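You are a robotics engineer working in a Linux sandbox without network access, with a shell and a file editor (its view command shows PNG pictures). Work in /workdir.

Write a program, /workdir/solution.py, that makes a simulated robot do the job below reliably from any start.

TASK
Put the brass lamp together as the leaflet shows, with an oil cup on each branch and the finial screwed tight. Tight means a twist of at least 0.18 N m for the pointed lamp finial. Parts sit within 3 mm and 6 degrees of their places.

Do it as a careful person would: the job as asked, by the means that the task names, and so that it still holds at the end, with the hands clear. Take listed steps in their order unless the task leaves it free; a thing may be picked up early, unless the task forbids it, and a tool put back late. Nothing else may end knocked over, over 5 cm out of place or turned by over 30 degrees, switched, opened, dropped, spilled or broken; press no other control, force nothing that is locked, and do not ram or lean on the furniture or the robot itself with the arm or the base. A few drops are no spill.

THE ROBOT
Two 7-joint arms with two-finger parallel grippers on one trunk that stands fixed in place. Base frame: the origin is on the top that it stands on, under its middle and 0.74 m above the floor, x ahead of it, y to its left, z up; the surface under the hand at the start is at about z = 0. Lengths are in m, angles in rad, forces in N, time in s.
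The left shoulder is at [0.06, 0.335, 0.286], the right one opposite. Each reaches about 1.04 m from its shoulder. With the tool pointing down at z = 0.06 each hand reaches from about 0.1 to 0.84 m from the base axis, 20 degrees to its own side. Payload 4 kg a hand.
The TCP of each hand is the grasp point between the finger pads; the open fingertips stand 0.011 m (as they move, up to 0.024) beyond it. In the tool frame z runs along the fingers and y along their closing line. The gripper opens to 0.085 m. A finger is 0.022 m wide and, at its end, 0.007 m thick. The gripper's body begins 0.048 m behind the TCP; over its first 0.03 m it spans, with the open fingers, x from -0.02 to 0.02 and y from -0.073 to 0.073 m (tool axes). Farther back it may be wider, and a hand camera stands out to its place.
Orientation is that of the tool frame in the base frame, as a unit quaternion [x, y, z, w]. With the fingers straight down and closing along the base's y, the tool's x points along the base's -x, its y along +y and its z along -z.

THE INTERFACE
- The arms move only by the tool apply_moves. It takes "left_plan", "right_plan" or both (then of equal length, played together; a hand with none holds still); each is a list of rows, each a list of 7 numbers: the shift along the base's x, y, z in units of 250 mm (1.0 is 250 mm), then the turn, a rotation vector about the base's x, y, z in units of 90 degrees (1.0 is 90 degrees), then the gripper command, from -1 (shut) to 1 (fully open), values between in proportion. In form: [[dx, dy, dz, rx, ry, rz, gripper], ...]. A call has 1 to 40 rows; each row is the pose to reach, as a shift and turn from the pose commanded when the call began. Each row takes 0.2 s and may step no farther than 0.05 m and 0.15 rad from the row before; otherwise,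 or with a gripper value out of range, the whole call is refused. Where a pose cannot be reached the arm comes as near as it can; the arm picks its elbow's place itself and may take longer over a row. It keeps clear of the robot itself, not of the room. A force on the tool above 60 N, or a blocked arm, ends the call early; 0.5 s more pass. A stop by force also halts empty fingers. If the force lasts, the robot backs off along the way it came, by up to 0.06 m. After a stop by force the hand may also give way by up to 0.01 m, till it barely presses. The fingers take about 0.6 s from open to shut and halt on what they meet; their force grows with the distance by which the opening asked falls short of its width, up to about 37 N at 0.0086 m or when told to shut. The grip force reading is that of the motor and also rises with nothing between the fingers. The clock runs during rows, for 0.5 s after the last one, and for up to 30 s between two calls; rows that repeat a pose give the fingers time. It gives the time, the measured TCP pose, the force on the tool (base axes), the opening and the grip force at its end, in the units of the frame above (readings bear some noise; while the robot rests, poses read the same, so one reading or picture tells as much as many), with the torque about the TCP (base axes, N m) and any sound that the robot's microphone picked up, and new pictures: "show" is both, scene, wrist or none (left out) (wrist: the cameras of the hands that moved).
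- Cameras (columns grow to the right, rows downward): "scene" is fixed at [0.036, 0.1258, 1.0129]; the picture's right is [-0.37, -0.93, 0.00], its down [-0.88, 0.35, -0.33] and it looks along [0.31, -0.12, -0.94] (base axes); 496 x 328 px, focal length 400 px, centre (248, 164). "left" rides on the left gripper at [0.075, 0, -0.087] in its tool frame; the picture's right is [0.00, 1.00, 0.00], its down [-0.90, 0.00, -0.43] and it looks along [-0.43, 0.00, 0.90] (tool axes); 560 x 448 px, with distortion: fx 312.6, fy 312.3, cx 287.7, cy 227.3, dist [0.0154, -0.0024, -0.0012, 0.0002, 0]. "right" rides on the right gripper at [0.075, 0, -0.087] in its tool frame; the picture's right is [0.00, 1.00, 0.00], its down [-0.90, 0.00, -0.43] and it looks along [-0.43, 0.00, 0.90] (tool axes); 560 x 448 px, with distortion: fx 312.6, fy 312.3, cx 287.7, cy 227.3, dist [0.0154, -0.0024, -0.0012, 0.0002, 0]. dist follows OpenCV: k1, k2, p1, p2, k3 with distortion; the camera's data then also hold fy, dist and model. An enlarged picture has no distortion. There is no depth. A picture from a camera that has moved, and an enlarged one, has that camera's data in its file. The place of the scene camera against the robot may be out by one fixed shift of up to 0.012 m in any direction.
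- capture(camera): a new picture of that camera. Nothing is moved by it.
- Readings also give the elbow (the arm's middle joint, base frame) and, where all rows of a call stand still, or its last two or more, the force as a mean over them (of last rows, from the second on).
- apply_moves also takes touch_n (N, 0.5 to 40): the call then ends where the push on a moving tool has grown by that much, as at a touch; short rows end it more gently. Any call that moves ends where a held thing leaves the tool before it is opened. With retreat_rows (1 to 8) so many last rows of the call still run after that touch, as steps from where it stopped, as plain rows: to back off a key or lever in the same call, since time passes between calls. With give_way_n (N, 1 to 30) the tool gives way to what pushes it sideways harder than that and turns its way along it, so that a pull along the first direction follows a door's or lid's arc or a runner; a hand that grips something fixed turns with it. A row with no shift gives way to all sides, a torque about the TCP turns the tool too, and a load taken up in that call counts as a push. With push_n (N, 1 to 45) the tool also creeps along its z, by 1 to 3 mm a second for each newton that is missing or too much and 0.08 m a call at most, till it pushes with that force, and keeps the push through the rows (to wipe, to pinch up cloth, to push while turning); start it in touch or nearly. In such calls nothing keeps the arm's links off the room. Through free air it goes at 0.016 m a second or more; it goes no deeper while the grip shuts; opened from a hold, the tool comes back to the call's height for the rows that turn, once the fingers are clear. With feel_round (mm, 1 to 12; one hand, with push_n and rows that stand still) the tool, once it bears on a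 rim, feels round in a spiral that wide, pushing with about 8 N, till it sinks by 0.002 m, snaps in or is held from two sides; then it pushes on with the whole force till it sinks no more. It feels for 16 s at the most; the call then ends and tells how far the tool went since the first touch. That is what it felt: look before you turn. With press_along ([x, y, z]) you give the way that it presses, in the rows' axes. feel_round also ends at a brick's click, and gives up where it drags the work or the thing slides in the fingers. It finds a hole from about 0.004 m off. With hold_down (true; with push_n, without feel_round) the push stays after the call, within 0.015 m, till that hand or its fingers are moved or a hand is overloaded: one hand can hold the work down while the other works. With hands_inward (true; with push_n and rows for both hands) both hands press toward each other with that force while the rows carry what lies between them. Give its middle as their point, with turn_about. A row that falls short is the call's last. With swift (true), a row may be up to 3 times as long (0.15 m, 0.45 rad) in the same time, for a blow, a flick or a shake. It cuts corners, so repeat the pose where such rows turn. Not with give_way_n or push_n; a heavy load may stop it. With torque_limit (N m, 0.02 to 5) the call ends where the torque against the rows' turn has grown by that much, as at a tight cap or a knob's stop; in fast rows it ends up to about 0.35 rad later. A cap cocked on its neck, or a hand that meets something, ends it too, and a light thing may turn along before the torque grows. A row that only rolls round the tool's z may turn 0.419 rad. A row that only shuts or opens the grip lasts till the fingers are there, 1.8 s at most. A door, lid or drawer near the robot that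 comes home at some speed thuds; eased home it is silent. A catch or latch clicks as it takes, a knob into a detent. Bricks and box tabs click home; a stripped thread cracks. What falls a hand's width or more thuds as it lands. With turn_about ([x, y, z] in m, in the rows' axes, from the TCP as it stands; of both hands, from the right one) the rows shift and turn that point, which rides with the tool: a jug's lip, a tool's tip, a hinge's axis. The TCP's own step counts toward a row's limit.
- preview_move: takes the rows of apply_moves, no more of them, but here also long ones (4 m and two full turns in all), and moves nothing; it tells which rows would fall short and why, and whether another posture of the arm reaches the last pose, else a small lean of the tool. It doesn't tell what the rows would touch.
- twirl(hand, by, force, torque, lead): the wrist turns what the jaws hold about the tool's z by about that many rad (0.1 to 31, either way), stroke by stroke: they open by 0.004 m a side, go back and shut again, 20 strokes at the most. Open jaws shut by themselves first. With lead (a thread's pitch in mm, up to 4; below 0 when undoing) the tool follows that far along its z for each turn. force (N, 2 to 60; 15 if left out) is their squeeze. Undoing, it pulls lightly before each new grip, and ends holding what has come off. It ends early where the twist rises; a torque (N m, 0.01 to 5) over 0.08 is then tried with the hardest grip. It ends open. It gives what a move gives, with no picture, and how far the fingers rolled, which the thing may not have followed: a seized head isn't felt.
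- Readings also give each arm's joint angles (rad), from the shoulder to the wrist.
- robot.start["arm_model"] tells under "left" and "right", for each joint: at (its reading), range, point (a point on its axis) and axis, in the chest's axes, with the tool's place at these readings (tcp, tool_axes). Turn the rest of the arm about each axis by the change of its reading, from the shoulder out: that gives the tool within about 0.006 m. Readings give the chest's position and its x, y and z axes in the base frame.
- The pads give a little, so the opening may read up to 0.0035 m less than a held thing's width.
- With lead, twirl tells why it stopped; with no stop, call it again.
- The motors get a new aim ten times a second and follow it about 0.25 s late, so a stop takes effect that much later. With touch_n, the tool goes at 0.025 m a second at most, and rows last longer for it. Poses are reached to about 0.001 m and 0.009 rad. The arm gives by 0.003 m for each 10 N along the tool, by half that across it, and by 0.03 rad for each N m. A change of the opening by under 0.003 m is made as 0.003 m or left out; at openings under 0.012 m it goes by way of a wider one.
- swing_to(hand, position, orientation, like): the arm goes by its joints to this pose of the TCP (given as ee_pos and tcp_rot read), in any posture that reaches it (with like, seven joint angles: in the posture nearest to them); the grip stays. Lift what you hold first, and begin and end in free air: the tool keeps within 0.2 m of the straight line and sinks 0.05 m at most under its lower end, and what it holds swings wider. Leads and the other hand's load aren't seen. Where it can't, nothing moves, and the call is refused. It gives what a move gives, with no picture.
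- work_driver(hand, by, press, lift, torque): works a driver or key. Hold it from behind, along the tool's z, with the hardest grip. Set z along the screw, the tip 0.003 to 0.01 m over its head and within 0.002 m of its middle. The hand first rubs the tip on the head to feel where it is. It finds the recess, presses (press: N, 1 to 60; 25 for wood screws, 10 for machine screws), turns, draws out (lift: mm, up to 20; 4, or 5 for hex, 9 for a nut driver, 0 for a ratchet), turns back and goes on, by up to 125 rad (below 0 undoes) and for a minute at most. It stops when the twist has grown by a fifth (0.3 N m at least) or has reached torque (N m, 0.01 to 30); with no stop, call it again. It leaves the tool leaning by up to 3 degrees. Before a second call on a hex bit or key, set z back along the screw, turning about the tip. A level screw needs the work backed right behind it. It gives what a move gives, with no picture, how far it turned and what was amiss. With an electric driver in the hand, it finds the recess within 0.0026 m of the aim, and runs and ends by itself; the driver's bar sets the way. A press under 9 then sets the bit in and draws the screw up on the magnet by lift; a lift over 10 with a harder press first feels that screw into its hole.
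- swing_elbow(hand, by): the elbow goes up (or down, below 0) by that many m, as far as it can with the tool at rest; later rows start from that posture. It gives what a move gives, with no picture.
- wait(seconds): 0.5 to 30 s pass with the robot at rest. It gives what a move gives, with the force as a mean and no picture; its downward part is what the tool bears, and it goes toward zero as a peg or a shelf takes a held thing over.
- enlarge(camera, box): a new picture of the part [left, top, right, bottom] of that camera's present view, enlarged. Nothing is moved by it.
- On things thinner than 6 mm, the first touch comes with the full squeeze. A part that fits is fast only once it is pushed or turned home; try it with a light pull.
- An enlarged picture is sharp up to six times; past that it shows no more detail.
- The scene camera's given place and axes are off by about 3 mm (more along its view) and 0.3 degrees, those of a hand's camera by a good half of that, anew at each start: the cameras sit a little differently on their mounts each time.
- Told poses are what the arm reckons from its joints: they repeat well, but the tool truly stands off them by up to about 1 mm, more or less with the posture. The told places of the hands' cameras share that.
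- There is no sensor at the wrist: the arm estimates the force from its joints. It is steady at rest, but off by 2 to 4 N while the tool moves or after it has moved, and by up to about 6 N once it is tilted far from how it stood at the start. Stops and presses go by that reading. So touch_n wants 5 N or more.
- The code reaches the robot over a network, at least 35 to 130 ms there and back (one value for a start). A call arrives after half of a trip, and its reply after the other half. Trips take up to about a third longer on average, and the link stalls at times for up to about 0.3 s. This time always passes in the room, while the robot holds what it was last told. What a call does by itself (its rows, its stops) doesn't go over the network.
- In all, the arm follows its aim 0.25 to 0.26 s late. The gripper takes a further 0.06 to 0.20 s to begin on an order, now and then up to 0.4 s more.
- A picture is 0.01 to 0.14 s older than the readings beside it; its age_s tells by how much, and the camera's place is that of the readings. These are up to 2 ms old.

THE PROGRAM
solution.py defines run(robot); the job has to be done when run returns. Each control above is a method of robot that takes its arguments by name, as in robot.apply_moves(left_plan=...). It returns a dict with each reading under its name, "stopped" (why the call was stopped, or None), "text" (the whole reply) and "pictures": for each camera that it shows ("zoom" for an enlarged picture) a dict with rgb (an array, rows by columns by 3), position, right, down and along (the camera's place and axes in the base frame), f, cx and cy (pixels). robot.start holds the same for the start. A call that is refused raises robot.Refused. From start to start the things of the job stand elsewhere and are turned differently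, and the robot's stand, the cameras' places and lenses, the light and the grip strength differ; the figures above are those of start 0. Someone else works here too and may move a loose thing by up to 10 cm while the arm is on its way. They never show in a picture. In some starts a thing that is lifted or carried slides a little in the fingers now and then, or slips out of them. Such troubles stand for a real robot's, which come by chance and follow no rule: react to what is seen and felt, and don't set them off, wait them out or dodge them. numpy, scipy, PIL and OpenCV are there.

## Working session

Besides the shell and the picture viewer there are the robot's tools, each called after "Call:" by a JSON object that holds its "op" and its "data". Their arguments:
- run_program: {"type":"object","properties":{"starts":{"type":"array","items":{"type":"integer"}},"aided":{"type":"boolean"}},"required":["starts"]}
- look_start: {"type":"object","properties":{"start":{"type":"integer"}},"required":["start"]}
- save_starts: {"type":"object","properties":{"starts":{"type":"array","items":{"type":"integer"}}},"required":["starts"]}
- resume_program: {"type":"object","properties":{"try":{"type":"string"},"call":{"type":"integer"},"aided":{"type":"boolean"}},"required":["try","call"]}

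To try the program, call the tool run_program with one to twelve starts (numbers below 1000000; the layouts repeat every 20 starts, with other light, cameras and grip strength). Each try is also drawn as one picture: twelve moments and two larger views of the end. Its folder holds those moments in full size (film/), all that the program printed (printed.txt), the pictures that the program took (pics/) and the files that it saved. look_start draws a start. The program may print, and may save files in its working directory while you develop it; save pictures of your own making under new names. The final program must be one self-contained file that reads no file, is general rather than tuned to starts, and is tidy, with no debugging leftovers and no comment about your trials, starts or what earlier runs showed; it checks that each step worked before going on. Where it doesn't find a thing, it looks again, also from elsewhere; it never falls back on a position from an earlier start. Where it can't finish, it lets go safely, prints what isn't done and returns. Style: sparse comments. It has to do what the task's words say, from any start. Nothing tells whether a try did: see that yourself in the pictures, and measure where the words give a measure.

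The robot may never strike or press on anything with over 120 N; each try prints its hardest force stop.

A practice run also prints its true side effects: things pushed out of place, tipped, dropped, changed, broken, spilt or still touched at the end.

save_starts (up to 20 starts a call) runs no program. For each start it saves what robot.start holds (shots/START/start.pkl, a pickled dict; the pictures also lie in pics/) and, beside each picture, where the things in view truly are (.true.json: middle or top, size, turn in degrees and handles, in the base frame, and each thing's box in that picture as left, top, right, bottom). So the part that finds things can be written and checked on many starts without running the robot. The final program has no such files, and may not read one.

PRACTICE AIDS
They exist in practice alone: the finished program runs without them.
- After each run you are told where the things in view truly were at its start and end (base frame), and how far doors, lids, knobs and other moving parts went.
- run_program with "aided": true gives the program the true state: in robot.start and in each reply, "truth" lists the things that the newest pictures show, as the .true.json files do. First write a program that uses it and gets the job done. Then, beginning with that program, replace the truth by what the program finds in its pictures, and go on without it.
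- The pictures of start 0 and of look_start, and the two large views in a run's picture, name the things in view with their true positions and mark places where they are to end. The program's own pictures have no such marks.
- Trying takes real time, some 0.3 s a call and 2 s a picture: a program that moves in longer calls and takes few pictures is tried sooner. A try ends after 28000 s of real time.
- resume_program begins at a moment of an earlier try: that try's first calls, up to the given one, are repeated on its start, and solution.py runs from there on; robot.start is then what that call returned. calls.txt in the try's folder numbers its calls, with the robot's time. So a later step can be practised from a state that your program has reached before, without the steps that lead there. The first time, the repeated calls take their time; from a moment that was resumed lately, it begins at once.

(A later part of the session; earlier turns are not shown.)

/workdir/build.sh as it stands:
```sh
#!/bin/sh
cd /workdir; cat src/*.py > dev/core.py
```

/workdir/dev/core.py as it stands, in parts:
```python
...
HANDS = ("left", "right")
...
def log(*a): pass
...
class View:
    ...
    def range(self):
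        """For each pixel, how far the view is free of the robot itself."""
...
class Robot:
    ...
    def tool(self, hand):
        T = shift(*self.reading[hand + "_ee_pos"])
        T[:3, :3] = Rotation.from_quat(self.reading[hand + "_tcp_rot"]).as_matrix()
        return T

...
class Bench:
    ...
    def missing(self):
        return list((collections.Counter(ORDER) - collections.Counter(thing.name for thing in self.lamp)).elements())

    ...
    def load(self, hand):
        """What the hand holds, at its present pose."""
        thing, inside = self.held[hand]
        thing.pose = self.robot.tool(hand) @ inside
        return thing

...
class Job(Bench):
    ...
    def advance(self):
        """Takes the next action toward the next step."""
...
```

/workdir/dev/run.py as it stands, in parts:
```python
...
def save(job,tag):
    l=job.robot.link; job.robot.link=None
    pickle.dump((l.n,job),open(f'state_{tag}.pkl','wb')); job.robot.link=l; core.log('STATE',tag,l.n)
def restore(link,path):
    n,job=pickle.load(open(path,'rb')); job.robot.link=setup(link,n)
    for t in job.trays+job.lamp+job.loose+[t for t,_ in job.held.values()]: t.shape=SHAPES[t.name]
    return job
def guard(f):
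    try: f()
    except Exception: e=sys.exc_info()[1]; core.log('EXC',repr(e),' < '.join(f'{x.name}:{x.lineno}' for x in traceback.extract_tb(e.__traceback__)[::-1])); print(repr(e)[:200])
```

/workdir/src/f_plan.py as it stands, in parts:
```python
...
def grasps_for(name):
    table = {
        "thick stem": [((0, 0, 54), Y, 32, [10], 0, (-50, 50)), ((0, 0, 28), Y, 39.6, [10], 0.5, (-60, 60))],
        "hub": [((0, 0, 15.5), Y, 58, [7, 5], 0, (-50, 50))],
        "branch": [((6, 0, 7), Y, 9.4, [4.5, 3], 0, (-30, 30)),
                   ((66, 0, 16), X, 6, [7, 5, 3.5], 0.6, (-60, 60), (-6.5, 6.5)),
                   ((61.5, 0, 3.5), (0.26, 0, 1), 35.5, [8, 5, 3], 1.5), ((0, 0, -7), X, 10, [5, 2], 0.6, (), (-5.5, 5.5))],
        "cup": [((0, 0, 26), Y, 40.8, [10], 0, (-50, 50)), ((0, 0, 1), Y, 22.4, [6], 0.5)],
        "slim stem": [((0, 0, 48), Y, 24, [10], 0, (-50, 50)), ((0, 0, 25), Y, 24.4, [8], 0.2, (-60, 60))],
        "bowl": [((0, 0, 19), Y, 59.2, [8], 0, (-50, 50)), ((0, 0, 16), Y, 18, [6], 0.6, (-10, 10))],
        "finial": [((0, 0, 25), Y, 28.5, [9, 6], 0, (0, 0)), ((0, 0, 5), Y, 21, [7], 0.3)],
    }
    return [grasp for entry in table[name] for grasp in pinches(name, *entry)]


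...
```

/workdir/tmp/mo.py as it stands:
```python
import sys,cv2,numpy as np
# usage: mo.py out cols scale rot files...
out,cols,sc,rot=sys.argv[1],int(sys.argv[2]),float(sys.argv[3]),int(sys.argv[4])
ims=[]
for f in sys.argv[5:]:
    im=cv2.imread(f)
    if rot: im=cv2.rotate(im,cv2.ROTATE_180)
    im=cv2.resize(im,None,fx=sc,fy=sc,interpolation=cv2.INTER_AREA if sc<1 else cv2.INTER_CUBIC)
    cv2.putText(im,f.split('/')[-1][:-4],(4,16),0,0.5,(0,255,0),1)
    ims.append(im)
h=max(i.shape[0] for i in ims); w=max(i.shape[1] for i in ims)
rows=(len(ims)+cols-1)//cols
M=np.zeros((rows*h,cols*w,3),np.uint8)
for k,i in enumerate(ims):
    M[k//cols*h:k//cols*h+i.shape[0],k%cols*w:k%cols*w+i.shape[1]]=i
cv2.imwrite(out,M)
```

```bash
cd /workdir && python3 - <<'EOF'
p='src/f_plan.py'; s=open(p).read()
s=s.replace("""                   ((66, 0, 16), X, 6, [7, 5, 3.5], 0.6, (-60, 60), (-6.5, 6.5)),
""","""                   *(((66, y, 17.3), X, 6, [4.8], 0.6 + 0.1 * abs(y), (-60, 60), (-6.2, 6.2)) for y in (-3, 0, 3)),
""")
open(p,'w').write(s)
p='dev/run.py'; s=open(p).read()
s=s.replace("    return job\n","""    if not hasattr(job.robot,'aim'): job.robot.aim={h:job.robot.tool(h) for h in HANDS}; job.stale=False; job.surveys=1; job.parked=set()
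    return job
def loop(job,until=lambda: False,most=6):
    k=len(job.lamp)
    while job.missing() and not until():
        try:
            job.advance(); save(job,job.robot.link.n)
            if len(job.lamp)>k: job.setbacks=0; k=len(job.lamp)
        except Setback as e:
            core.log('SETBACK',e,' < '.join(f'{x.name}:{x.lineno}' for x in traceback.extract_tb(e.__traceback__)[::-1])); job.setbacks+=1
            if job.setbacks>=most: raise
""")
open(p,'w').write(s)
EOF
./build.sh; cat > solution.py <<'EOF'
import sys; sys.path.insert(0,'/workdir/dev')
from run import *
def run(link):
    job=restore(link,'/workdir/runs/010_start0/state_1.pkl')
    guard(lambda: loop(job,lambda: job.missing()==['finial'],4))
EOF
```

```text
(no output)
```

Call:
{"op": "resume_program", "data": {"try": "010_start0", "call": 243}}

```text
start 0: the program ran to its end; ended at 1782 s after 1130 calls; force stops 0; side effects: none; picture: runs/013_start0/film.png
truly, at the start (base frame, m): lamp foot middle [0.292, 0.084, 0.097], turned 23.0 degrees; thick lamp stem middle [0.234, -0.11, 0.032], turned 169.0 degrees; five-slot lamp hub middle [0.146, -0.201, 0.01], turned 13.0 degrees; slim lamp stem middle [0.346, -0.261, 0.029], turned 150.0 degrees; wide oil bowl middle [0.248, -0.312, 0.014], turned -90.0 degrees; lamp branch middle [0.258, 0.422, 0.021], turned 177.0 degrees; small oil cup middle [0.354, -0.179, 0.018], turned 85.0 degrees; lamp branch middle [0.404, 0.369, 0.026], turned 6.0 degrees; small oil cup middle [0.283, -0.196, 0.018], turned 101.0 degrees; lamp branch middle [0.293, 0.329, 0.013], turned 76.0 degrees; small oil cup middle [0.333, -0.332, 0.018], turned -90.0 degrees; lamp branch middle [0.208, 0.293, 0.019], turned 8.0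 degrees; small oil cup middle [0.391, -0.059, 0.014], turned 98.0 degrees; lamp branch middle [0.409, 0.269, 0.014], turned 143.0 degrees; small oil cup middle [0.418, -0.302, 0.018], turned -90.0 degrees; pointed lamp finial middle [0.441, -0.215, 0.019], turned -106.0 degrees
truly, at the end (base frame, m): lamp foot middle [0.292, 0.084, 0.097], turned 23.0 degrees; thick lamp stem middle [0.292, 0.085, 0.064], turned -160.0 degrees; five-slot lamp hub middle [0.292, 0.085, 0.102], turned 4.0 degrees; wide oil bowl middle [0.239, -0.25, 0.014], turned 133.0 degrees; small oil cup middle [0.212, 0.053, 0.136], turned 109.0 degrees; lamp branch middle [0.24, 0.064, 0.113], turned -158.0 degrees; small oil cup middle [0.337, 0.158, 0.136], turned 60.0 degrees; lamp branch middle [0.256, 0.127, 0.113], turned 130.0 degrees; small oil cup middle [0.376, 0.065, 0.136], turned 116.0 degrees; lamp branch middle [0.297, 0.029, 0.113], turned -86.0 degrees; small oil cup middle [0.298, -0.001, 0.136], turned -60.0 degrees; pointed lamp finial middle [0.439, -0.215, 0.019], turned -148.0 degrees; brass parts tray middle [0.333, -0.222, 0.007], turned -90.0 degrees; lamp leaflet middle [0.599, 0.038, 0.133], turned -95.0 degrees
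Setback('the bowl is not where it was')
```

```bash
cd /workdir && grep -v STATE runs/013_start0/log.txt | cut -c1-170 | head -120
```

```text
[243 0s 6r] option direct left 1.357
[243 0s 6r] option direct left 0.8536
[243 0s 6r] pick branch left 0.8536 0.02 (0.006 0.6 True) False 1.083 [0.402 0.372 0.029] 1.083 [-0.12  0.18 -0.    2.09  0.01  0.85 -1.56]
[252 387s 13r] refit branch 0.7465 0.8386 [ 1.42 -1.87 -2.91 -0.22 -0.14 -0.49]
[254 391s 14r] in [-0.063 -0.278 -0.257  0.368 -0.05  -0.057] [ 0.8 -0.9 -1.2]
[255 392s 15r] grip 0.0061 0.006 34.7 [ 0.  -0.8 -2.3]
[258 395s 18r] feel branch 0.0061 0.7141 [-0.05 -1.5  -0.32 -0.13 -0.4   0.11]
[258 395s 18r] place branch left 0.1914 0.0201 0.2843 [ 0.75  0.41  0.    1.43 -0.    1.31 -2.06]
[267 403s 24r] lamp 0.7925 [ 0.605 -0.46   0.534 -0.017  0.067 -0.059]
[267 403s 24r] locate hub 0.9004 [ 0.039  0.075  0.342  0.08  -0.198 -0.051]
[270 404s 27r] feel branch 0.0061 0.6607 [-0.08 -0.26 -1.22  0.33 -0.31 -0.24]
[272 407s 29r] feel branch 0.0061 0.6874 [-0.018 -0.102  0.402  0.115  0.192  0.38 ]
[273 407s 29r] locate hub 0.8714 [-0.319 -0.699 -0.508 -0.037 -0.042 -0.063]
[278 413s 32r] down 0.9221 [-0.9 -0.7 -0.5]
[280 413s 34r] feel branch 0.0061 0.6044 [ 0.584 -0.303  0.423 -0.66  -0.75   0.892]
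[280 413s 34r] held at [ 0.15  0.12  1.34 -0.67 -0.6   0.79]
[289 421s 39r] lamp 0.6753 [-0.192  0.156 -0.034 -0.129  0.222  0.786]
[289 421s 40r] locate branch 0.7874 [ 0.34  0.4  -0.54  1.23  1.66 -1.22]
[289 421s 40r] placed branch 0.7874 [0.39 1.23]
[289 421s 44r] option direct left 1.483
[289 421s 45r] option direct right 0.9402
[289 421s 45r] pick branch right 0.9402 0.0234 (0.0094 0.15 True) False 12.34 [0.206 0.297 0.017] 2.346 [ 1.23  0.88 -0.    0.98 -0.2   1.39 -1.04]
[300 444s 57r] refit branch 0.7363 0.9348 [ 1.45 -4.26  2.26 -0.41  0.16 -0.06]
[305 452s 60r] in [-0.024  0.138  0.082 -0.087  0.053 -0.16 ] [ 0.4 -0.6  1.6]
[306 453s 60r] grip 0.0099 0.0094 36.6 [ 0.3 -0.5  1.8]
[309 456s 63r] feel branch 0.0099 0.8217 [ 0.145 -0.216  0.699  0.005  0.253  0.132]
[309 456s 63r] place branch right 0.7564 0.0239 9.693 [ 1.09  0.56 -0.    1.23  0.16  1.42  1.15]
[319 469s 73r] lamp 0.7283 [-1.44 -1.78 -0.12 -0.21  0.03  0.35]
[319 469s 73r] locate hub 0.8684 [-0.185 -0.139 -0.109  0.014 -0.022 -0.888]
[321 470s 74r] feel branch 0.0099 0.7604 [-0.015  0.075  0.259 -0.267  0.164 -0.031]
[323 472s 76r] feel branch 0.0099 0.7189 [ 0.087 -0.156 -0.043  0.143 -0.13   0.165]
[324 472s 77r] locate hub 0.8254 [ 0.032 -0.078 -0.102  0.006 -0.035 -0.008]
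[327 476s 80r] down 0.2857 [-1.   0.3 -0.9]
[328 476s 80r] feel branch 0.0099 0.6837 [-0.062  0.395 -0.128  0.76  -0.036 -0.176]
[328 476s 80r] held at [-0.151  0.719  0.157  0.686 -0.048 -0.338]
[337 483s 86r] lamp 0.606 [ 0.128 -0.097 -0.01  -0.093  0.011 -0.148]
[337 483s 86r] locate branch 0.7076 [ 0.33 -0.49  0.27 -0.68  1.75  0.48]
[337 483s 86r] placed branch 0.7076 [0.43 1.79]
[337 483s 91r] option direct left 1.652
[337 483s 91r] pick branch left 1.652 0.02 (0.006 0.6 True) False 30.25 [0.255 0.425 0.027] 7.712 [-1.02  0.35  0.    2.12 -0.38  1.12 -0.21]
[348 506s 102r] refit branch 0.8081 0.8712 [ 0.76  2.69 -6.18  0.53 -0.89 -0.42]
[351 511s 104r] in [ 0.259 -0.438  0.481 -0.088 -0.184  0.179] [-2.3 -0.4 -1.1]
[352 513s 105r] grip 0.0061 0.006 35.2 [-1.9 -0.5  1.3]
[355 515s 107r] feel branch 0.0061 0.735 [ 0.15 -2.06 -0.24  0.34  0.28  2.81]
[355 515s 107r] place branch left 0.4226 0.0201 29.68 [ 0.68  0.37  0.    1.62 -0.02  1.67 -0.06]
[365 526s 116r] lamp 0.734 [ 1.38  2.2   0.65  0.3   0.   -0.44]
[365 526s 116r] locate hub 0.8095 [-0.008  0.292 -0.567 -0.065 -0.095 -0.252]
[368 528s 119r] feel branch 0.0061 0.7349 [ 0.91 -6.1  -2.5   0.52 -1.79  5.72]
[369 530s 120r] SETBACK the branch has slid in the fingers place:1593 < deliver:1645 < advance:1659 < loop:55
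[369 530s 120r] place branch left 0.5866 0.0201 29 [ 0.68  0.35 -0.    1.63  0.01  1.66  0.06]
[378 537s 126r] lamp 0.7491 [ 0.097 -0.068  0.07  -0.084 -0.001  0.003]
[378 537s 126r] locate hub 0.9059 [-0.008 -0.091 -0.44  -0.018 -0.329  0.256]
[380 538s 127r] feel branch 0.0061 0.7477 [ 0.01  -0.347  0.115 -0.116 -0.118 -0.046]
[382 540s 129r] feel branch 0.0061 0.7116 [-0.022 -0.051 -0.116  0.314 -0.013  0.215]
[383 540s 129r] locate hub 0.8365 [-0.56 -1.14 -0.41  0.22  0.1   0.18]
[388 546s 133r] down 0.4343 [-3.1  1.9 -0.9]
[390 546s 135r] feel branch 0.0061 0.6464 [-0.   -1.01  0.28  1.1  -0.14  0.78]
[390 546s 135r] held at [ 0.032 -0.054  0.72   0.913 -0.419  0.724]
[399 554s 140r] lamp 0.5545 [ 0.451  0.021  0.092  0.158 -0.041  0.004]
[399 554s 140r] locate branch 0.7742 [ 1.52  0.06 -0.11 -1.57  1.16 -0.16]
[399 554s 141r] placed branch 0.7742 [0.41 1.22]
[399 554s 163r] option relay left 6.498
[399 554s 166r] option relay left 4.486
[399 554s 166r] pick branch left 1.986 0.017 (0.01 0.6 False) True 13.7 [0.407 0.273 0.021] 66.3 [ 0.05  0.58  0.    1.63 -0.23  1.08 -0.86]
[406 588s 181r] refit branch 0.7504 0.8765 [-3.4   3.22 -1.44  0.05  1.56  3.08]
[408 593s 183r] in [ 0.115 -0.456  0.555 -0.248  0.021 -0.185] [-3.2 -0.1 -0.7]
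[409 594s 183r] grip 0.0099 0.01 36.6 [-2.5 -0.6 -0.3]
[412 597s 185r] feel branch 0.0099 0.7472 [-0.44  1.17  0.62 -0.03 -0.4  -0.  ]
[412 597s 189r] relay left 0.08571 0.5234 [ 0.356 -0.167  0.126] [-0.354 -0.612 -0.707] [-0.581  0.737 -0.347] [ 0.66  0.8   0.    1.61 -1.05  0.94 -2.01] [-0.75  1.03 -0
[416 608s 197r] feel branch 0.0099 0.7727 [0.136 0.053 0.153 0.558 0.099 0.246]
[424 619s 205r] refit branch 0.7016 0.9294 [-1.54  0.32  3.3  -0.14  0.15 -0.51]
[426 623s 207r] in [ 0.031 -0.085  0.483 -0.03   0.035  0.186] [-1.4 -1.3  0.5]
[427 624s 208r] grip 0.0061 0.006 35.3 [-1.1 -1.1  0.8]
[434 633s 215r] feel branch 0.0061 0.5934 [ 0.044  0.056 -0.011 -0.128 -0.078 -0.282]
[434 633s 216r] place branch right 0.2824 0.0201 9.901 [ 0.85  0.5  -0.    1.29 -0.13  1.47  2.36]
[444 645s 225r] lamp 0.697 [-1.73 -2.2   0.23 -0.14  0.09  0.33]
[444 645s 225r] locate hub 0.8729 [-0.042 -0.164  0.279  0.044  0.269  0.184]
[447 646s 228r] feel branch 0.0061 0.5978 [ 0.52  3.33 -0.06  1.13 -0.68 -2.83]
[450 649s 230r] feel branch 0.0061 0.5881 [-0.029 -0.09   0.12  -0.035 -0.077 -0.091]
[451 649s 231r] locate hub 0.8264 [-0.262 -0.353 -0.455 -0.027 -0.009  0.028]
[453 652s 234r] down 1.919 [-0.2 -1.   1.7]
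[455 652s 236r] feel branch 0.0067 0.3256 [-0.97 20.   15.98 27.57  2.12 -2.05]
[456 656s 238r] SETBACK it is unclear what the right hand holds feel:1460 < place:1606 < deliver:1645 < advance:1659 < loop:55
[456 656s 238r] rest branch False 3.162 [0.408 0.112 0.02 ]
[466 679s 253r] STOP apply_moves stopped in row 3 (right hand): the force on the tool changed by as much as was asked; the commanded pose now lies on the row's line, as f
[466 679s 253r] rested [ 0.03 -0.13  5.1  -0.27 -0.24  0.26] [-0.7 -1.4  1.3]
[518 751s 290r] find lamp [0.292 0.084 0.   ] 0.5952 0.7965 [ 1.36  0.76 -0.94  0.01 -0.07 -0.18]
[518 751s 291r] find lamp [0.232 0.744 0.   ] 0.07857 0.1487 [ -50.94  652.05   -1.49    0.     -0.09 -135.39]
[518 751s 293r] find lamp [0.292 0.084 0.001] 0.5959 0.7965 [ 1.36  0.76 -0.95  0.01 -0.07 -0.18]
[585 810s 335r] clump 694 [0.223 0.755 0.033] finial 0.02296
[585 810s 336r] clump 191 [ 0.248 -0.313  0.025] bowl 0.6822
[585 810s 337r] clump 99 [0.29  0.328 0.019] branch 0.4541
[585 810s 338r] clump 96 [ 0.394 -0.058  0.027] cup 0.7193
[585 810s 339r] clump 91 [ 0.333 -0.333  0.028] cup 0.8624
[585 810s 340r] clump 85 [ 0.418 -0.302  0.03 ] cup 0.8408
[585 810s 341r] clump 84 [ 0.354 -0.179  0.028] cup 0.8413
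[585 810s 342r] clump 83 [0.444 0.135 0.019] branch 0.5073
[585 810s 344r] clump 81 [ 0.283 -0.196  0.026] cup 0.8437
[585 810s 345r] clump 61 [ 0.438 -0.22   0.025] finial 0.5459
[585 810s 347r] clump 61 [0.533 0.146 0.028] finial 0.07558
[585 810s 348r] clump 39 [ 0.346 -0.262  0.032] slim stem 0.6453
[585 810s 352r] clump 9 [0.311 0.163 0.048] bowl 0.1362
[585 810s 356r] option direct left 1.187
[585 810s 356r] pick branch left 1.187 0.02 (0.006 0.6 True) False 12.18 [0.438 0.133 0.016] 6.926 [0.54 0.59 0.   1.55 0.03 1.22 0.73]
[592 843s 368r] refit branch 0.7653 0.8971 [-0.025 -0.695  0.433  0.343  0.035 -0.092]
[595 848s 370r] in [-0.276 -0.005  0.587  0.089 -0.274  0.144] [-0.4  0.9 -1.9]
[596 850s 371r] grip 0.0061 0.006 34.8 [-0.7  0.2 -2.3]
[599 853s 373r] feel branch 0.0061 0.7317 [-0.266 -0.951  0.728 -0.283  0.533 -0.166]
[599 853s 373r] place branch left 0.7547 0.0201 10.11 [ 0.89  0.2  -0.    1.74  0.16  1.1   2.13]
[608 862s 380r] lamp 0.6001 [ 0.648 -0.019  0.657  0.017 -0.157 -0.247]
[608 862s 380r] locate hub 0.8039 [ 0.04  -0.039  0.486  0.18  -0.024  0.297]
[610 864s 382r] feel branch 0.0061 0.6889 [-0.003  0.188 -0.551 -0.25  -0.193 -0.063]
[612 866s 383r] feel branch 0.0061 0.7022 [ 0.007  0.145 -0.176 -0.123 -0.018 -0.042]
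[613 866s 384r] locate hub 0.7687 [-0.17 -1.11 -0.14 -0.01 -0.07 -0.03]
[616 870s 386r] down 0.4581 [-1.7  0.1 -0.9]
[618 870s 388r] feel branch 0.0061 0.5922 [ 0.163  0.313 -0.808  0.458 -0.802 -0.23 ]
[618 870s 388r] held at [ 0.485  0.391 -0.351  0.302 -0.721 -0.185]
[627 878s 394r] lamp 0.5348 [ 0.256 -0.491 -0.066 -0.072 -0.002  0.068]
[627 878s 394r] locate branch 0.7049 [-0.72  0.34  0.75 -0.34  2.29  0.04]
[627 878s 394r] placed branch 0.7049 [0.81 1.34]
```

```bash
cd /workdir && grep -v STATE runs/013_start0/log.txt | cut -c1-150 | tail -n +121 | grep -v "clump\|option" | awk 'NR<32 || !/feel|locate|lamp| in |grip/'; cd runs/013_start0/d;  python3 /workdir/tmp/mo.py /workdir/tmp/a.png 3 0.8 0 0355_feel.jpg 0368_feel.jpg 0434_feel.jpg 0447_feel.jpg 0455_feel.jpg 0412_feel.jpg
```

```text
[627 878s 397r] pick branch right 2.05 0.024 (0.01 0.9 False) False 5.951 [0.293 0.333 0.015] 89.41 [ 1.19  0.77 -0.    1.22 -0.03  1.05  1.72]
[639 901s 408r] refit branch 0.742 0.8528 [-3.98 -0.22 -0.88 -0.56  0.23  1.03]
[641 905s 410r] in [-0.365  0.034 -0.297  0.131 -0.155  0.218] [ 0.2  0.6 -0.9]
[642 906s 411r] grip 0.0099 0.01 37 [ 0.2  0.6 -0.7]
[645 909s 413r] feel branch 0.0099 0.7153 [ 0.23  1.34 -0.55 -0.15 -0.04 -0.77]
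[645 909s 416r] relay right 0.0404 0.1018 [ 0.304 -0.214  0.174] [-0.354  0.612 -0.707] [-0.57  -0.74  -0.356] [-0.19  0.48 -0.    2.11 -0.61  1.21  1
[649 919s 422r] feel branch 0.0099 0.7574 [ 0.015  0.038 -0.046  0.061  0.031  0.068]
[658 934s 433r] refit branch 0.7418 0.8729 [-2.45  3.73 -0.68  0.77  0.7   0.1 ]
[661 940s 437r] in [ 0.478 -0.261 -0.021  0.17  -0.151 -0.225] [-1.6 -0.8 -2.8]
[662 941s 438r] grip 0.0061 0.006 34.9 [-1.2 -1.7 -2.7]
[667 948s 443r] feel branch 0.0061 0.7234 [ 0.218 -0.928 -0.915  0.109 -0.393  0.205]
[667 948s 443r] place branch left 0.3384 0.0201 0.138 [ 1.19 -0.04  0.    1.99  0.    1.19  0.01]
[676 958s 451r] lamp 0.5736 [-0.45  1.11 -0.04  0.12  0.01  0.2 ]
[676 958s 451r] locate hub 0.8131 [ 0.019  0.1    0.004  0.038 -0.062 -0.23 ]
[679 960s 454r] feel branch 0.0061 0.5747 [ 0.069  0.098 -0.467  0.079 -0.25  -0.136]
[682 962s 457r] feel branch 0.0061 0.6134 [ 0.304  0.443  0.524 -0.124 -0.278  0.068]
[683 962s 459r] locate hub 0.7633 [-0.57 -1.59 -0.34  0.01  0.04 -0.12]
[685 966s 461r] STOP apply_moves stopped in row 1 (left hand): the force on the tool changed by as much as was asked; the commanded pose now lies on t
[685 966s 461r] down 11.85 [-1.8  0.1 -1.6]
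[686 968s 462r] down 1.467 [-5.4 -2.3  0.4]
[688 968s 464r] feel branch 0.0061 0.5511 [-0.092  0.067 -0.431  0.093 -0.167 -0.178]
[688 968s 464r] held at [ 0.2  -0.    1.04  0.12 -0.42 -0.31]
[697 976s 470r] lamp 0.5368 [ 0.385 -0.615 -0.032 -0.182 -0.003 -0.344]
[697 976s 470r] locate branch 0.7888 [-0.82 -0.92 -0.07 -0.01  2.21  0.49]
[697 976s 471r] placed branch 0.7888 [0.97 1.37]
[697 976s 471r] pick cup left 0.2106 0.0548 (0.0408 0 True) False 0.1591 [ 0.392 -0.059  0.018] 0.1591 [ 0.78  0.59  0.    1.52  0.    1.03 -0.19]
[703 984s 476r] refit cup 0.9712 0.7796 [-0.06 -0.6  -1.56  0.04  0.05 -0.54]
[708 991s 479r] in [ 0.241  0.002 -0.195 -0.204 -0.231  0.007] [-1.4 -0.6 -0.6]
[709 993s 479r] grip 0.0406 0.0408 36.6 [-1.2 -0.6 -0.2]
[712 995s 482r] feel cup 0.0406 0.8705 [ 0.51 -0.19 -1.04  0.05 -0.34  0.1 ]
[712 995s 482r] place cup left 0.1556 0.0546 0.5537 [ 0.85  0.25  0.    1.71 -0.01  1.18 -0.58]
[730 1010s 496r] down 0.4574 [-2.5 -1.2 -0.7]
[731 1010s 497r] held at [-0.061 -0.109  0.449 -0.129  0.22  -0.784]
[740 1017s 502r] placed cup 0.9675 [1.65 0.49]
[740 1017s 502r] pick cup right 0.2233 0.0548 (0.0408 0 True) False 9.99 [ 0.418 -0.302  0.022] 0.09129 [-0.05  0.44 -0.    1.8  -0.2   0.96  2.01]
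[749 1032s 509r] refit cup 0.9536 0.9648 [ 0.01  0.11 -1.05 -0.18  0.03  0.13]
[755 1040s 514r] place cup right 0.1963 0.0543 9.92 [ 0.67  0.26 -0.    1.71 -0.18  1.12  1.3 ]
[756 1042s 515r] STOP swing_to stopped (right hand): the held thing left the tool; the commanded pose is now the measured one
[756 1042s 515r] SETBACK the right arm was stopped on its way (stopped (right hand): the held thing left the tool; the commanded pose is now the measu
[756 1042s 515r] SETBACK the cup has slipped out of the right hand check_hold:1441 < advance:1655 < loop:55
[856 1169s 603r] pick cup right 0.3647 0.0548 (0.0408 0 True) False 9.939 [ 0.355 -0.178  0.021] 0.06122 [ 0.4   0.42 -0.    1.84 -0.17  0.98 -0.86]
[866 1193s 614r] refit cup 0.9263 0.8914 [ 0.49 -1.62 -1.08  0.04  0.26 -1.4 ]
[872 1201s 620r] place cup right 0.2876 0.0543 10.25 [ 1.18  0.45 -0.    1.43 -0.17  1.32 -1.23]
[889 1217s 635r] down 1.048 [-0.3 -1.5 -0.4]
[890 1217s 635r] held at [ 0.16 -0.05  1.08  0.12  0.23  0.  ]
[899 1223s 641r] placed cup 0.9624 [1.6  0.31]
[899 1223s 641r] pick cup right 0.2503 0.0548 (0.0408 0 True) False 9.97 [ 0.416 -0.289  0.022] 0.1991 [ 0.28  0.43 -0.    1.82  0.21  0.94 -1.98]
[906 1232s 647r] refit cup 0.9526 0.9603 [-0.02 -0.17 -1.1   0.05  0.35 -0.04]
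[912 1241s 652r] place cup right 0.2515 0.054 10.32 [ 0.91  0.42 -0.43  1.53  0.27  1.4  -2.65]
[928 1255s 666r] down 1.618 [ 0.1 -1.5  1.3]
[929 1255s 667r] held at [-0.22 -0.6   1.61  0.12 -0.08  0.16]
[938 1262s 672r] placed cup 0.8884 [3.19 0.32]
[938 1262s 673r] pick cup right 0.4864 0.0548 (0.0408 0 True) False 10.14 [ 0.334 -0.332  0.022] 0.1449 [ 0.3   0.21  0.    2.17  0.1   0.92 -2.73]
[944 1269s 678r] refit cup 0.9609 0.9696 [-1.26 -0.18 -0.92  0.01 -0.25 -0.12]
[951 1279s 684r] place cup right 0.2988 0.0546 10.16 [ 1.23  0.19  0.    1.81  0.19  1.16 -1.77]
[969 1295s 704r] down 8.96 [-0.3 -2.2  3.1]
[970 1296s 705r] down 8.56 [-1.1 -2.3  1.3]
[971 1298s 707r] down 8.46 [-1.3 -0.9  2.1]
[972 1298s 707r] held at [-2.19 -0.08  8.58  0.18  0.53 -0.19]
[979 1303s 714r] down 8.073 [-0.4 -2.4  2.3]
[980 1304s 716r] down 7.873 [-1.1 -1.3  4.6]
[981 1305s 717r] down 7.773 [ 1.1 -1.2  3.8]
[982 1305s 718r] held at [-2.25 -0.36  7.85  0.11  0.34 -0.13]
[991 1312s 728r] down 8.312 [-1.4 -1.2  2.4]
[992 1314s 729r] down 7.925 [-1.9 -0.8  1.1]
[993 1315s 731r] down 7.918 [-0.4 -0.8  2.6]
[994 1315s 732r] held at [-2.46 -0.45  8.08  0.1   1.04 -0.06]
[1004 1323s 743r] down 8.084 [-0.8 -1.7  2.8]
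[1005 1324s 744r] down 5.276 [ 0.6 -4.5 14.3]
[1006 1324s 744r] held at [-2.61 -0.35  6.22  0.74  1.    0.03]
[1008 1327s 747r] SETBACK the right hand fell short of its goal (None) go:718 < place:1613 < deliver:1645 < advance:1659 < loop:55
[1008 1327s 747r] place cup right 0.3477 0.0546 10.11 [ 1.15  0.39 -0.    1.53  0.12  1.08 -0.98]
[1027 1344s 764r] down 1.408 [1.4 1.8 0.6]
[1028 1344s 764r] held at [-0.42 -0.07  1.37 -0.13 -0.19 -0.04]
[1037 1350s 769r] placed cup 0.9621 [2.67 0.55]
[1037 1350s 771r] pick cup right 0.2502 0.0548 (0.0408 0 True) False 2.081 [ 0.298 -0.001  0.138] 2.081 [ 0.97  0.35 -0.    1.51 -0.03  1.26 -1.17]
[1043 1358s 775r] refit cup 0.9625 0.9658 [ 1.06 -0.52  0.13 -0.18  0.23 -0.05]
[1050 1367s 781r] place cup right 0.1569 0.0546 0.7182 [ 1.02  0.17 -0.    1.82 -0.01  1.16 -1.2 ]
[1068 1382s 794r] down 1.268 [-1.5 -0.8  0.5]
[1069 1382s 795r] held at [ 0.19 -0.15  1.31 -0.18 -0.07  0.29]
[1078 1388s 799r] placed cup 0.9578 [1.5  0.26]
[1078 1388s 801r] pick cup right 0.3734 0.0548 (0.0408 0 True) False 19.94 [ 0.283 -0.196  0.022] 0.1697 [ 0.47  0.44 -0.    1.88 -0.18  1.13 -0.38]
[1084 1397s 805r] refit cup 0.9272 0.8631 [ 1.41  0.4  -1.46 -0.18  0.19  0.09]
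[1092 1407s 810r] place cup right 0.2613 0.054 20.17 [ 1.02  0.32 -0.    1.68 -0.27  1.38 -0.82]
[1110 1423s 823r] down 0.9089 [ 0.7 -1.9  2.6]
[1111 1423s 824r] held at [ 0.136  0.005  0.878 -0.386  0.166 -0.24 ]
[1120 1430s 829r] placed cup 0.9261 [2.4  0.59]
[1120 1430s 838r] pick slim stem right 0.2797 0.038 (0.024 0 True) False 9.926 [ 0.346 -0.261  0.03 ] 0.08115 [ 0.33  0.32 -0.    1.92 -0.06  1.06 -0.
[1126 1446s 845r] refit slim stem 0.8007 0.7702 [-0.02   0.236  0.397  0.006  0.145  0.196]
[1135 1458s 851r] place slim stem right 0.2291 0.0367 9.843 [ 1.    0.38 -0.    1.47 -0.11  1.43 -0.67]
[1154 1477s 868r] down 1.772 [ 1.  -1.9  0. ]
[1156 1477s 869r] held at [ 0.16 -0.5   1.81  0.03 -0.04 -0.28]
[1165 1485s 875r] placed slim stem 0.7546 [3.61 0.09]
[1165 1485s 887r] pick slim stem right 0.3453 0.038 (0.024 0 True) False 10.02 [0.292 0.084 0.138] 0.05703 [ 0.89  0.48 -0.    1.29 -0.1   1.52 -0.59]
[1171 1502s 894r] refit slim stem 0.7531 0.8972 [-0.31   0.172 -0.083  0.049  0.113  0.041]
[1178 1512s 902r] place slim stem right 0.2811 0.0367 9.764 [ 0.99  0.4   0.    1.44 -0.07  1.46 -0.4 ]
[1194 1527s 917r] down 1.318 [-1.4 -1.5  0.7]
[1196 1527s 919r] held at [ 0.    0.54  1.1  -0.01 -0.15 -0.08]
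[1205 1535s 925r] placed slim stem 0.7286 [2.9  0.15]
[1205 1535s 928r] pick bowl left 0.4597 0.0732 (0.0592 0 True) False 9.948 [ 0.248 -0.312  0.013] 0.1421 [ 1.19  0.85 -0.    1.07 -0.18  1.21  1.49]
[1217 1558s 939r] refit bowl 0.8004 0.9642 [-0.126  0.49  -0.148  0.02  -0.386 -0.185]
[1223 1568s 944r] SETBACK the bowl has slipped out of the left hand check_hold:1441 < advance:1655 < loop:55
[1296 1672s 1015r] SETBACK no bowl can be taken plan_fetching:1368 < fetch:1492 < advance:1663 < loop:55
[1366 1770s 1080r] pick bowl left 0.5578 0.0732 (0.0592 0 True) False 10.41 [ 0.24  -0.25   0.009] 0.4125 [ 1.13  0.81  0.    1.16 -0.17  1.25 -1.04]
[1373 1782s 1085r] refit bowl 0.3824 0.8874 [ 3.23  1.29 -0.11  0.39 -1.71 -1.  ]
[1373 1782s 1085r] SETBACK the bowl is not where it was refit:1432 < close_in:1471 < fetch:1496 < advance:1663 < loop:55
[1373 1782s 1085r] EXC Setback('the bowl is not where it was') refit:1432 < close_in:1471 < fetch:1496 < advance:1663 < loop:55 < <lambda>:5 < guard:6
```

View /workdir/tmp/a.png

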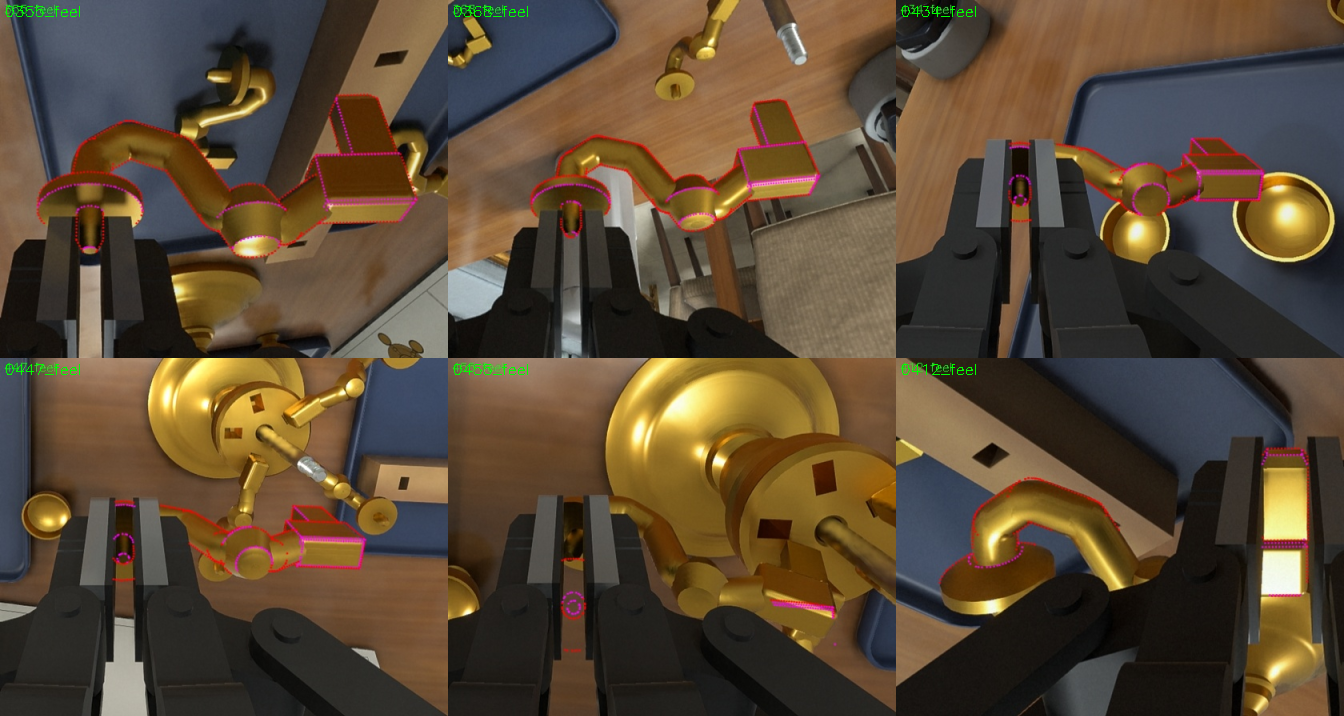

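```bash
cd /workdir && grep -v STATE runs/013_start0/log.txt | cut -c1-130 | awk -F'[][ ]' '$2>=951 && $2<=1040' | grep -v "option\|down\|STOP"; python3 -c "
import json
print([[t['foot_top_z'] for t in json.load(open(f'shots/{s}/pics/000_scene.true.json'))['things'] if t['name']=='lamp foot'] for s in range(20)])"
```

```text
[951 1279s 684r] feel cup 0.0406 0.8755 [-0.21  0.24 -1.39  0.27  0.22 -0.07]
[951 1279s 684r] place cup right 0.2988 0.0546 10.16 [ 1.23  0.19  0.    1.81  0.19  1.16 -1.77]
[960 1287s 693r] lamp 0.4763 [ 0.161 -0.086 -0.448 -0.018 -0.127  0.059]
[960 1287s 693r] locate branch 0.7297 [ 0.35  0.37  1.88  0.41 -0.3  -0.24]
[962 1289s 695r] feel cup 0.0406 0.8671 [-0.024  0.044  0.007  0.17   0.063  0.157]
[964 1291s 697r] feel cup 0.0406 0.865 [-0.052 -0.036  0.063  0.003  0.028  0.089]
[965 1291s 698r] locate branch 0.7317 [ 0.128  0.562  0.744  0.047  0.053 -0.103]
[972 1298s 707r] feel cup 0.0406 0.8694 [-0.075  0.064  0.119  0.072  0.087  0.03 ]
[972 1298s 707r] held at [-2.19 -0.08  8.58  0.18  0.53 -0.19]
[974 1299s 709r] feel cup 0.0406 0.8651 [ 0.007  0.032  0.01   0.122 -0.037  0.263]
[976 1300s 710r] feel cup 0.0406 0.8573 [-0.014 -0.005 -0.008  0.003  0.054 -0.042]
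[977 1300s 711r] locate branch 0.7404 [ 0.15  0.11  1.13  0.03  0.03 -0.07]
[982 1305s 718r] feel cup 0.0406 0.8679 [-0.075  0.086  0.074  0.141  0.13  -0.053]
[982 1305s 718r] held at [-2.25 -0.36  7.85  0.11  0.34 -0.13]
[984 1306s 720r] feel cup 0.0406 0.8648 [-0.028  0.015  0.048  0.081  0.027  0.066]
[986 1307s 721r] feel cup 0.0406 0.8756 [-0.001  0.021  0.004  0.091  0.006  0.017]
[987 1307s 722r] locate branch 0.743 [ 0.15  0.11  1.12  0.04  0.03 -0.08]
[994 1315s 732r] feel cup 0.0406 0.8635 [-0.373  0.067  0.165  0.149  0.761  0.207]
[994 1315s 732r] held at [-2.46 -0.45  8.08  0.1   1.04 -0.06]
[996 1316s 733r] feel cup 0.0406 0.8675 [-0.052 -0.039  0.079 -0.048  0.07  -0.009]
[998 1317s 735r] feel cup 0.0406 0.8767 [ 0.028 -0.006 -0.042 -0.061 -0.04  -0.086]
[999 1317s 736r] locate branch 0.7404 [ 0.15  0.11  1.13  0.03  0.03 -0.07]
[1006 1324s 744r] feel cup 0.0406 0.8686 [-0.66  0.28  0.95  0.79  1.09 -0.04]
[1006 1324s 744r] held at [-2.61 -0.35  6.22  0.74  1.    0.03]
[1008 1327s 747r] SETBACK the right hand fell short of its goal (None) go:718 < place:1613 < deliver:1645 < advance:1659 < loop:55
[1008 1327s 747r] place cup right 0.3477 0.0546 10.11 [ 1.15  0.39 -0.    1.53  0.12  1.08 -0.98]
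[1017 1334s 756r] lamp 0.4873 [ 0.133 -0.609  0.088 -0.105 -0.008  0.867]
[1017 1334s 756r] locate branch 0.8066 [ 0.28 -0.43  2.35  0.64  0.62 -0.42]
[1019 1336s 758r] feel cup 0.0406 0.8459 [-0.083 -0.215  0.007 -0.578  0.204  0.004]
[1021 1338s 759r] feel cup 0.0406 0.8768 [-0.035 -0.011  0.026  0.024  0.056 -0.186]
[1022 1338s 760r] locate branch 0.8156 [-0.293  0.056  0.844  0.018  0.233  0.001]
[1028 1344s 764r] feel cup 0.0406 0.8716 [ 0.031  0.017 -0.033  0.016 -0.028  0.036]
[1028 1344s 764r] held at [-0.42 -0.07  1.37 -0.13 -0.19 -0.04]
[1037 1350s 769r] lamp 0.5474 [-0.406  0.16   0.107 -0.12   0.131  0.234]
[1037 1350s 769r] locate cup 0.9621 [-0.48  0.03  0.57  1.99 -0.09  0.9 ]
[1037 1350s 769r] placed cup 0.9621 [2.67 0.55]
[1037 1350s 771r] pick cup right 0.2502 0.0548 (0.0408 0 True) False 2.081 [ 0.298 -0.001  0.138] 2.081 [ 0.97  0.35 -0.    1.51 -
[[[0.0, 0.195]], [[0.0, 0.195]], [[0.0, 0.195]], [[0.0, 0.195]], [[0.0, 0.195]], [[0.0, 0.195]], [[0.0, 0.195]], [[0.0, 0.195]], [[0.0, 0.195]], [[0.0, 0.195]], [[0.0, 0.195]], [[0.0, 0.195]], [[0.0, 0.195]], [[0.0, 0.195]], [[0.0, 0.195]], [[0.0, 0.195]], [[0.0, 0.195]], [[0.0, 0.195]], [[0.0, 0.195]], [[0.0, 0.195]]]
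```

```bash
cd /workdir/runs/013_start0/d;  python3 -c "
import cv2,numpy as np
a=cv2.imread('0965_locate.jpg'); b=np.hstack([cv2.imread('0960_lamp.jpg'),cv2.imread('0972_feel.jpg')]); c=np.hstack([cv2.imread('1373_refit.jpg'),cv2.imread('0964_feel.jpg')])
cv2.imwrite('/workdir/tmp/a.png',cv2.resize(np.vstack([a,b,c]),None,fx=0.85,fy=0.85,interpolation=cv2.INTER_AREA))"; grep -n "^96[0-9]\|^97[0-2]" -A1 ../trace.txt | cut -c1-170; grep -v STATE ../log.txt | cut -c1-130 | awk -F'[][ ]' '$2>=1217' | grep "clump\|lamp\|SOUND\|grip\|feel"
```

```text
687:961 apply_moves right 1.9s [0.295 0.    0.266] [ 1.11  0.26  0.03  1.71  0.18  1.17 -1.61] F [-0.2 -0.9 -1.4] gap 0.0406 {}
688-      miss [-0.374  0.025  0.347  0.034 -0.014 -0.055]
689:963 apply_moves right 1.6s [ 0.296 -0.001  0.181] [ 1.11  0.36  0.03  1.87  0.21  0.9  -1.67] F [ 0.6 -1.7  1.2] gap 0.0406 {}
690-      miss [ 0.772  0.582 -0.242 -0.101 -0.092 -0.238]
691:966 apply_moves right 1.5s [0.296 0.    0.177] [ 1.11  0.37  0.04  1.87  0.21  0.89 -1.67] F [-1.1 -2.3  3. ] gap 0.0406 {}
692-      miss [ 0.25 -0.1  -1.12 -0.09 -0.08 -0.43]
693:967 apply_moves right 1.0s [0.296 0.    0.177] [ 1.11  0.37  0.04  1.88  0.21  0.88 -1.68] F [-0.3 -1.6  3.3] gap 0.0406 {}
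694-      miss [ 0.242 -0.01  -0.819  0.353  0.051  0.218]
695:968 apply_moves right 1.0s [ 0.296 -0.     0.176] [ 1.11  0.37  0.04  1.88  0.21  0.89 -1.68] F [ 0.1 -2.3  3.3] gap 0.0406 {}
696-      miss [ 0.076  0.356 -0.142 -0.24  -0.046  0.027]
697:969 apply_moves right 1.2s [ 0.296 -0.002  0.172] [ 1.11  0.38  0.04  1.88  0.22  0.89 -1.69] F [-0.3 -2.2  3.1] gap 0.0406 {'touch_n': 8}
698:970 apply_moves right 1.2s [ 0.296 -0.002  0.172] [ 1.11  0.38  0.04  1.88  0.22  0.88 -1.69] F [-1.1 -2.3  1.3] gap 0.0406 {'touch_n': 8}
699:971 apply_moves right 1.1s [ 0.296 -0.002  0.172] [ 1.11  0.38  0.04  1.88  0.22  0.88 -1.69] F [-1.3 -0.9  2.1] gap 0.0406 {'touch_n': 8}
700-973 apply_moves right 1.2s [ 0.296 -0.002  0.18 ] [ 1.11  0.37  0.04  1.87  0.21  0.91 -1.68] F [-0.3 -2.1  0.1] gap 0.0406 {}
[1220 1564s 942r] grip 0.0579 0.0592 36.6 [-1.4 -2.  -0.1]
[1270 1633s 984r] find lamp [0.292 0.088 0.   ] 0.5733 0.7396 [   2.87    1.48    1.69    0.13   -0.16 -143.58]
[1270 1633s 985r] find lamp [0.236 0.744 0.   ] 0.0533 0.2699 [-36.85 660.08   1.47  -0.09  -0.01 111.06]
[1270 1633s 987r] find lamp [ 0.292  0.085 -0.002] 0.5742 0.7398 [   2.92    1.47    1.69    0.14   -0.18 -143.61]
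[1296 1672s 1013r] clump 165 [ 0.24  -0.25   0.017] bowl 0.7466
[1296 1672s 1013r] clump 63 [ 0.438 -0.216  0.025] finial 0.5373
[1296 1672s 1014r] clump 44 [0.53  0.146 0.032] finial 0.08714
[1339 1728s 1050r] find lamp [0.292 0.092 0.   ] 0.5621 0.782 [-0.068  0.011 -0.     0.074 -0.107 -0.184]
[1339 1728s 1051r] find lamp [0.232 0.744 0.   ] 0.04802 0.3348 [-340.94 -564.37    1.01   -0.03    0.1   174.  ]
[1339 1728s 1054r] find lamp [ 0.294  0.087 -0.   ] 0.5639 0.7822 [-0.061  0.004 -0.007  0.069 -0.111 -0.176]
[1366 1770s 1078r] clump 161 [ 0.239 -0.25   0.017] bowl 0.3155
[1366 1770s 1079r] clump 67 [ 0.437 -0.217  0.026] finial 0.5214
[1366 1770s 1079r] clump 31 [0.521 0.148 0.027] finial 0.2111
```

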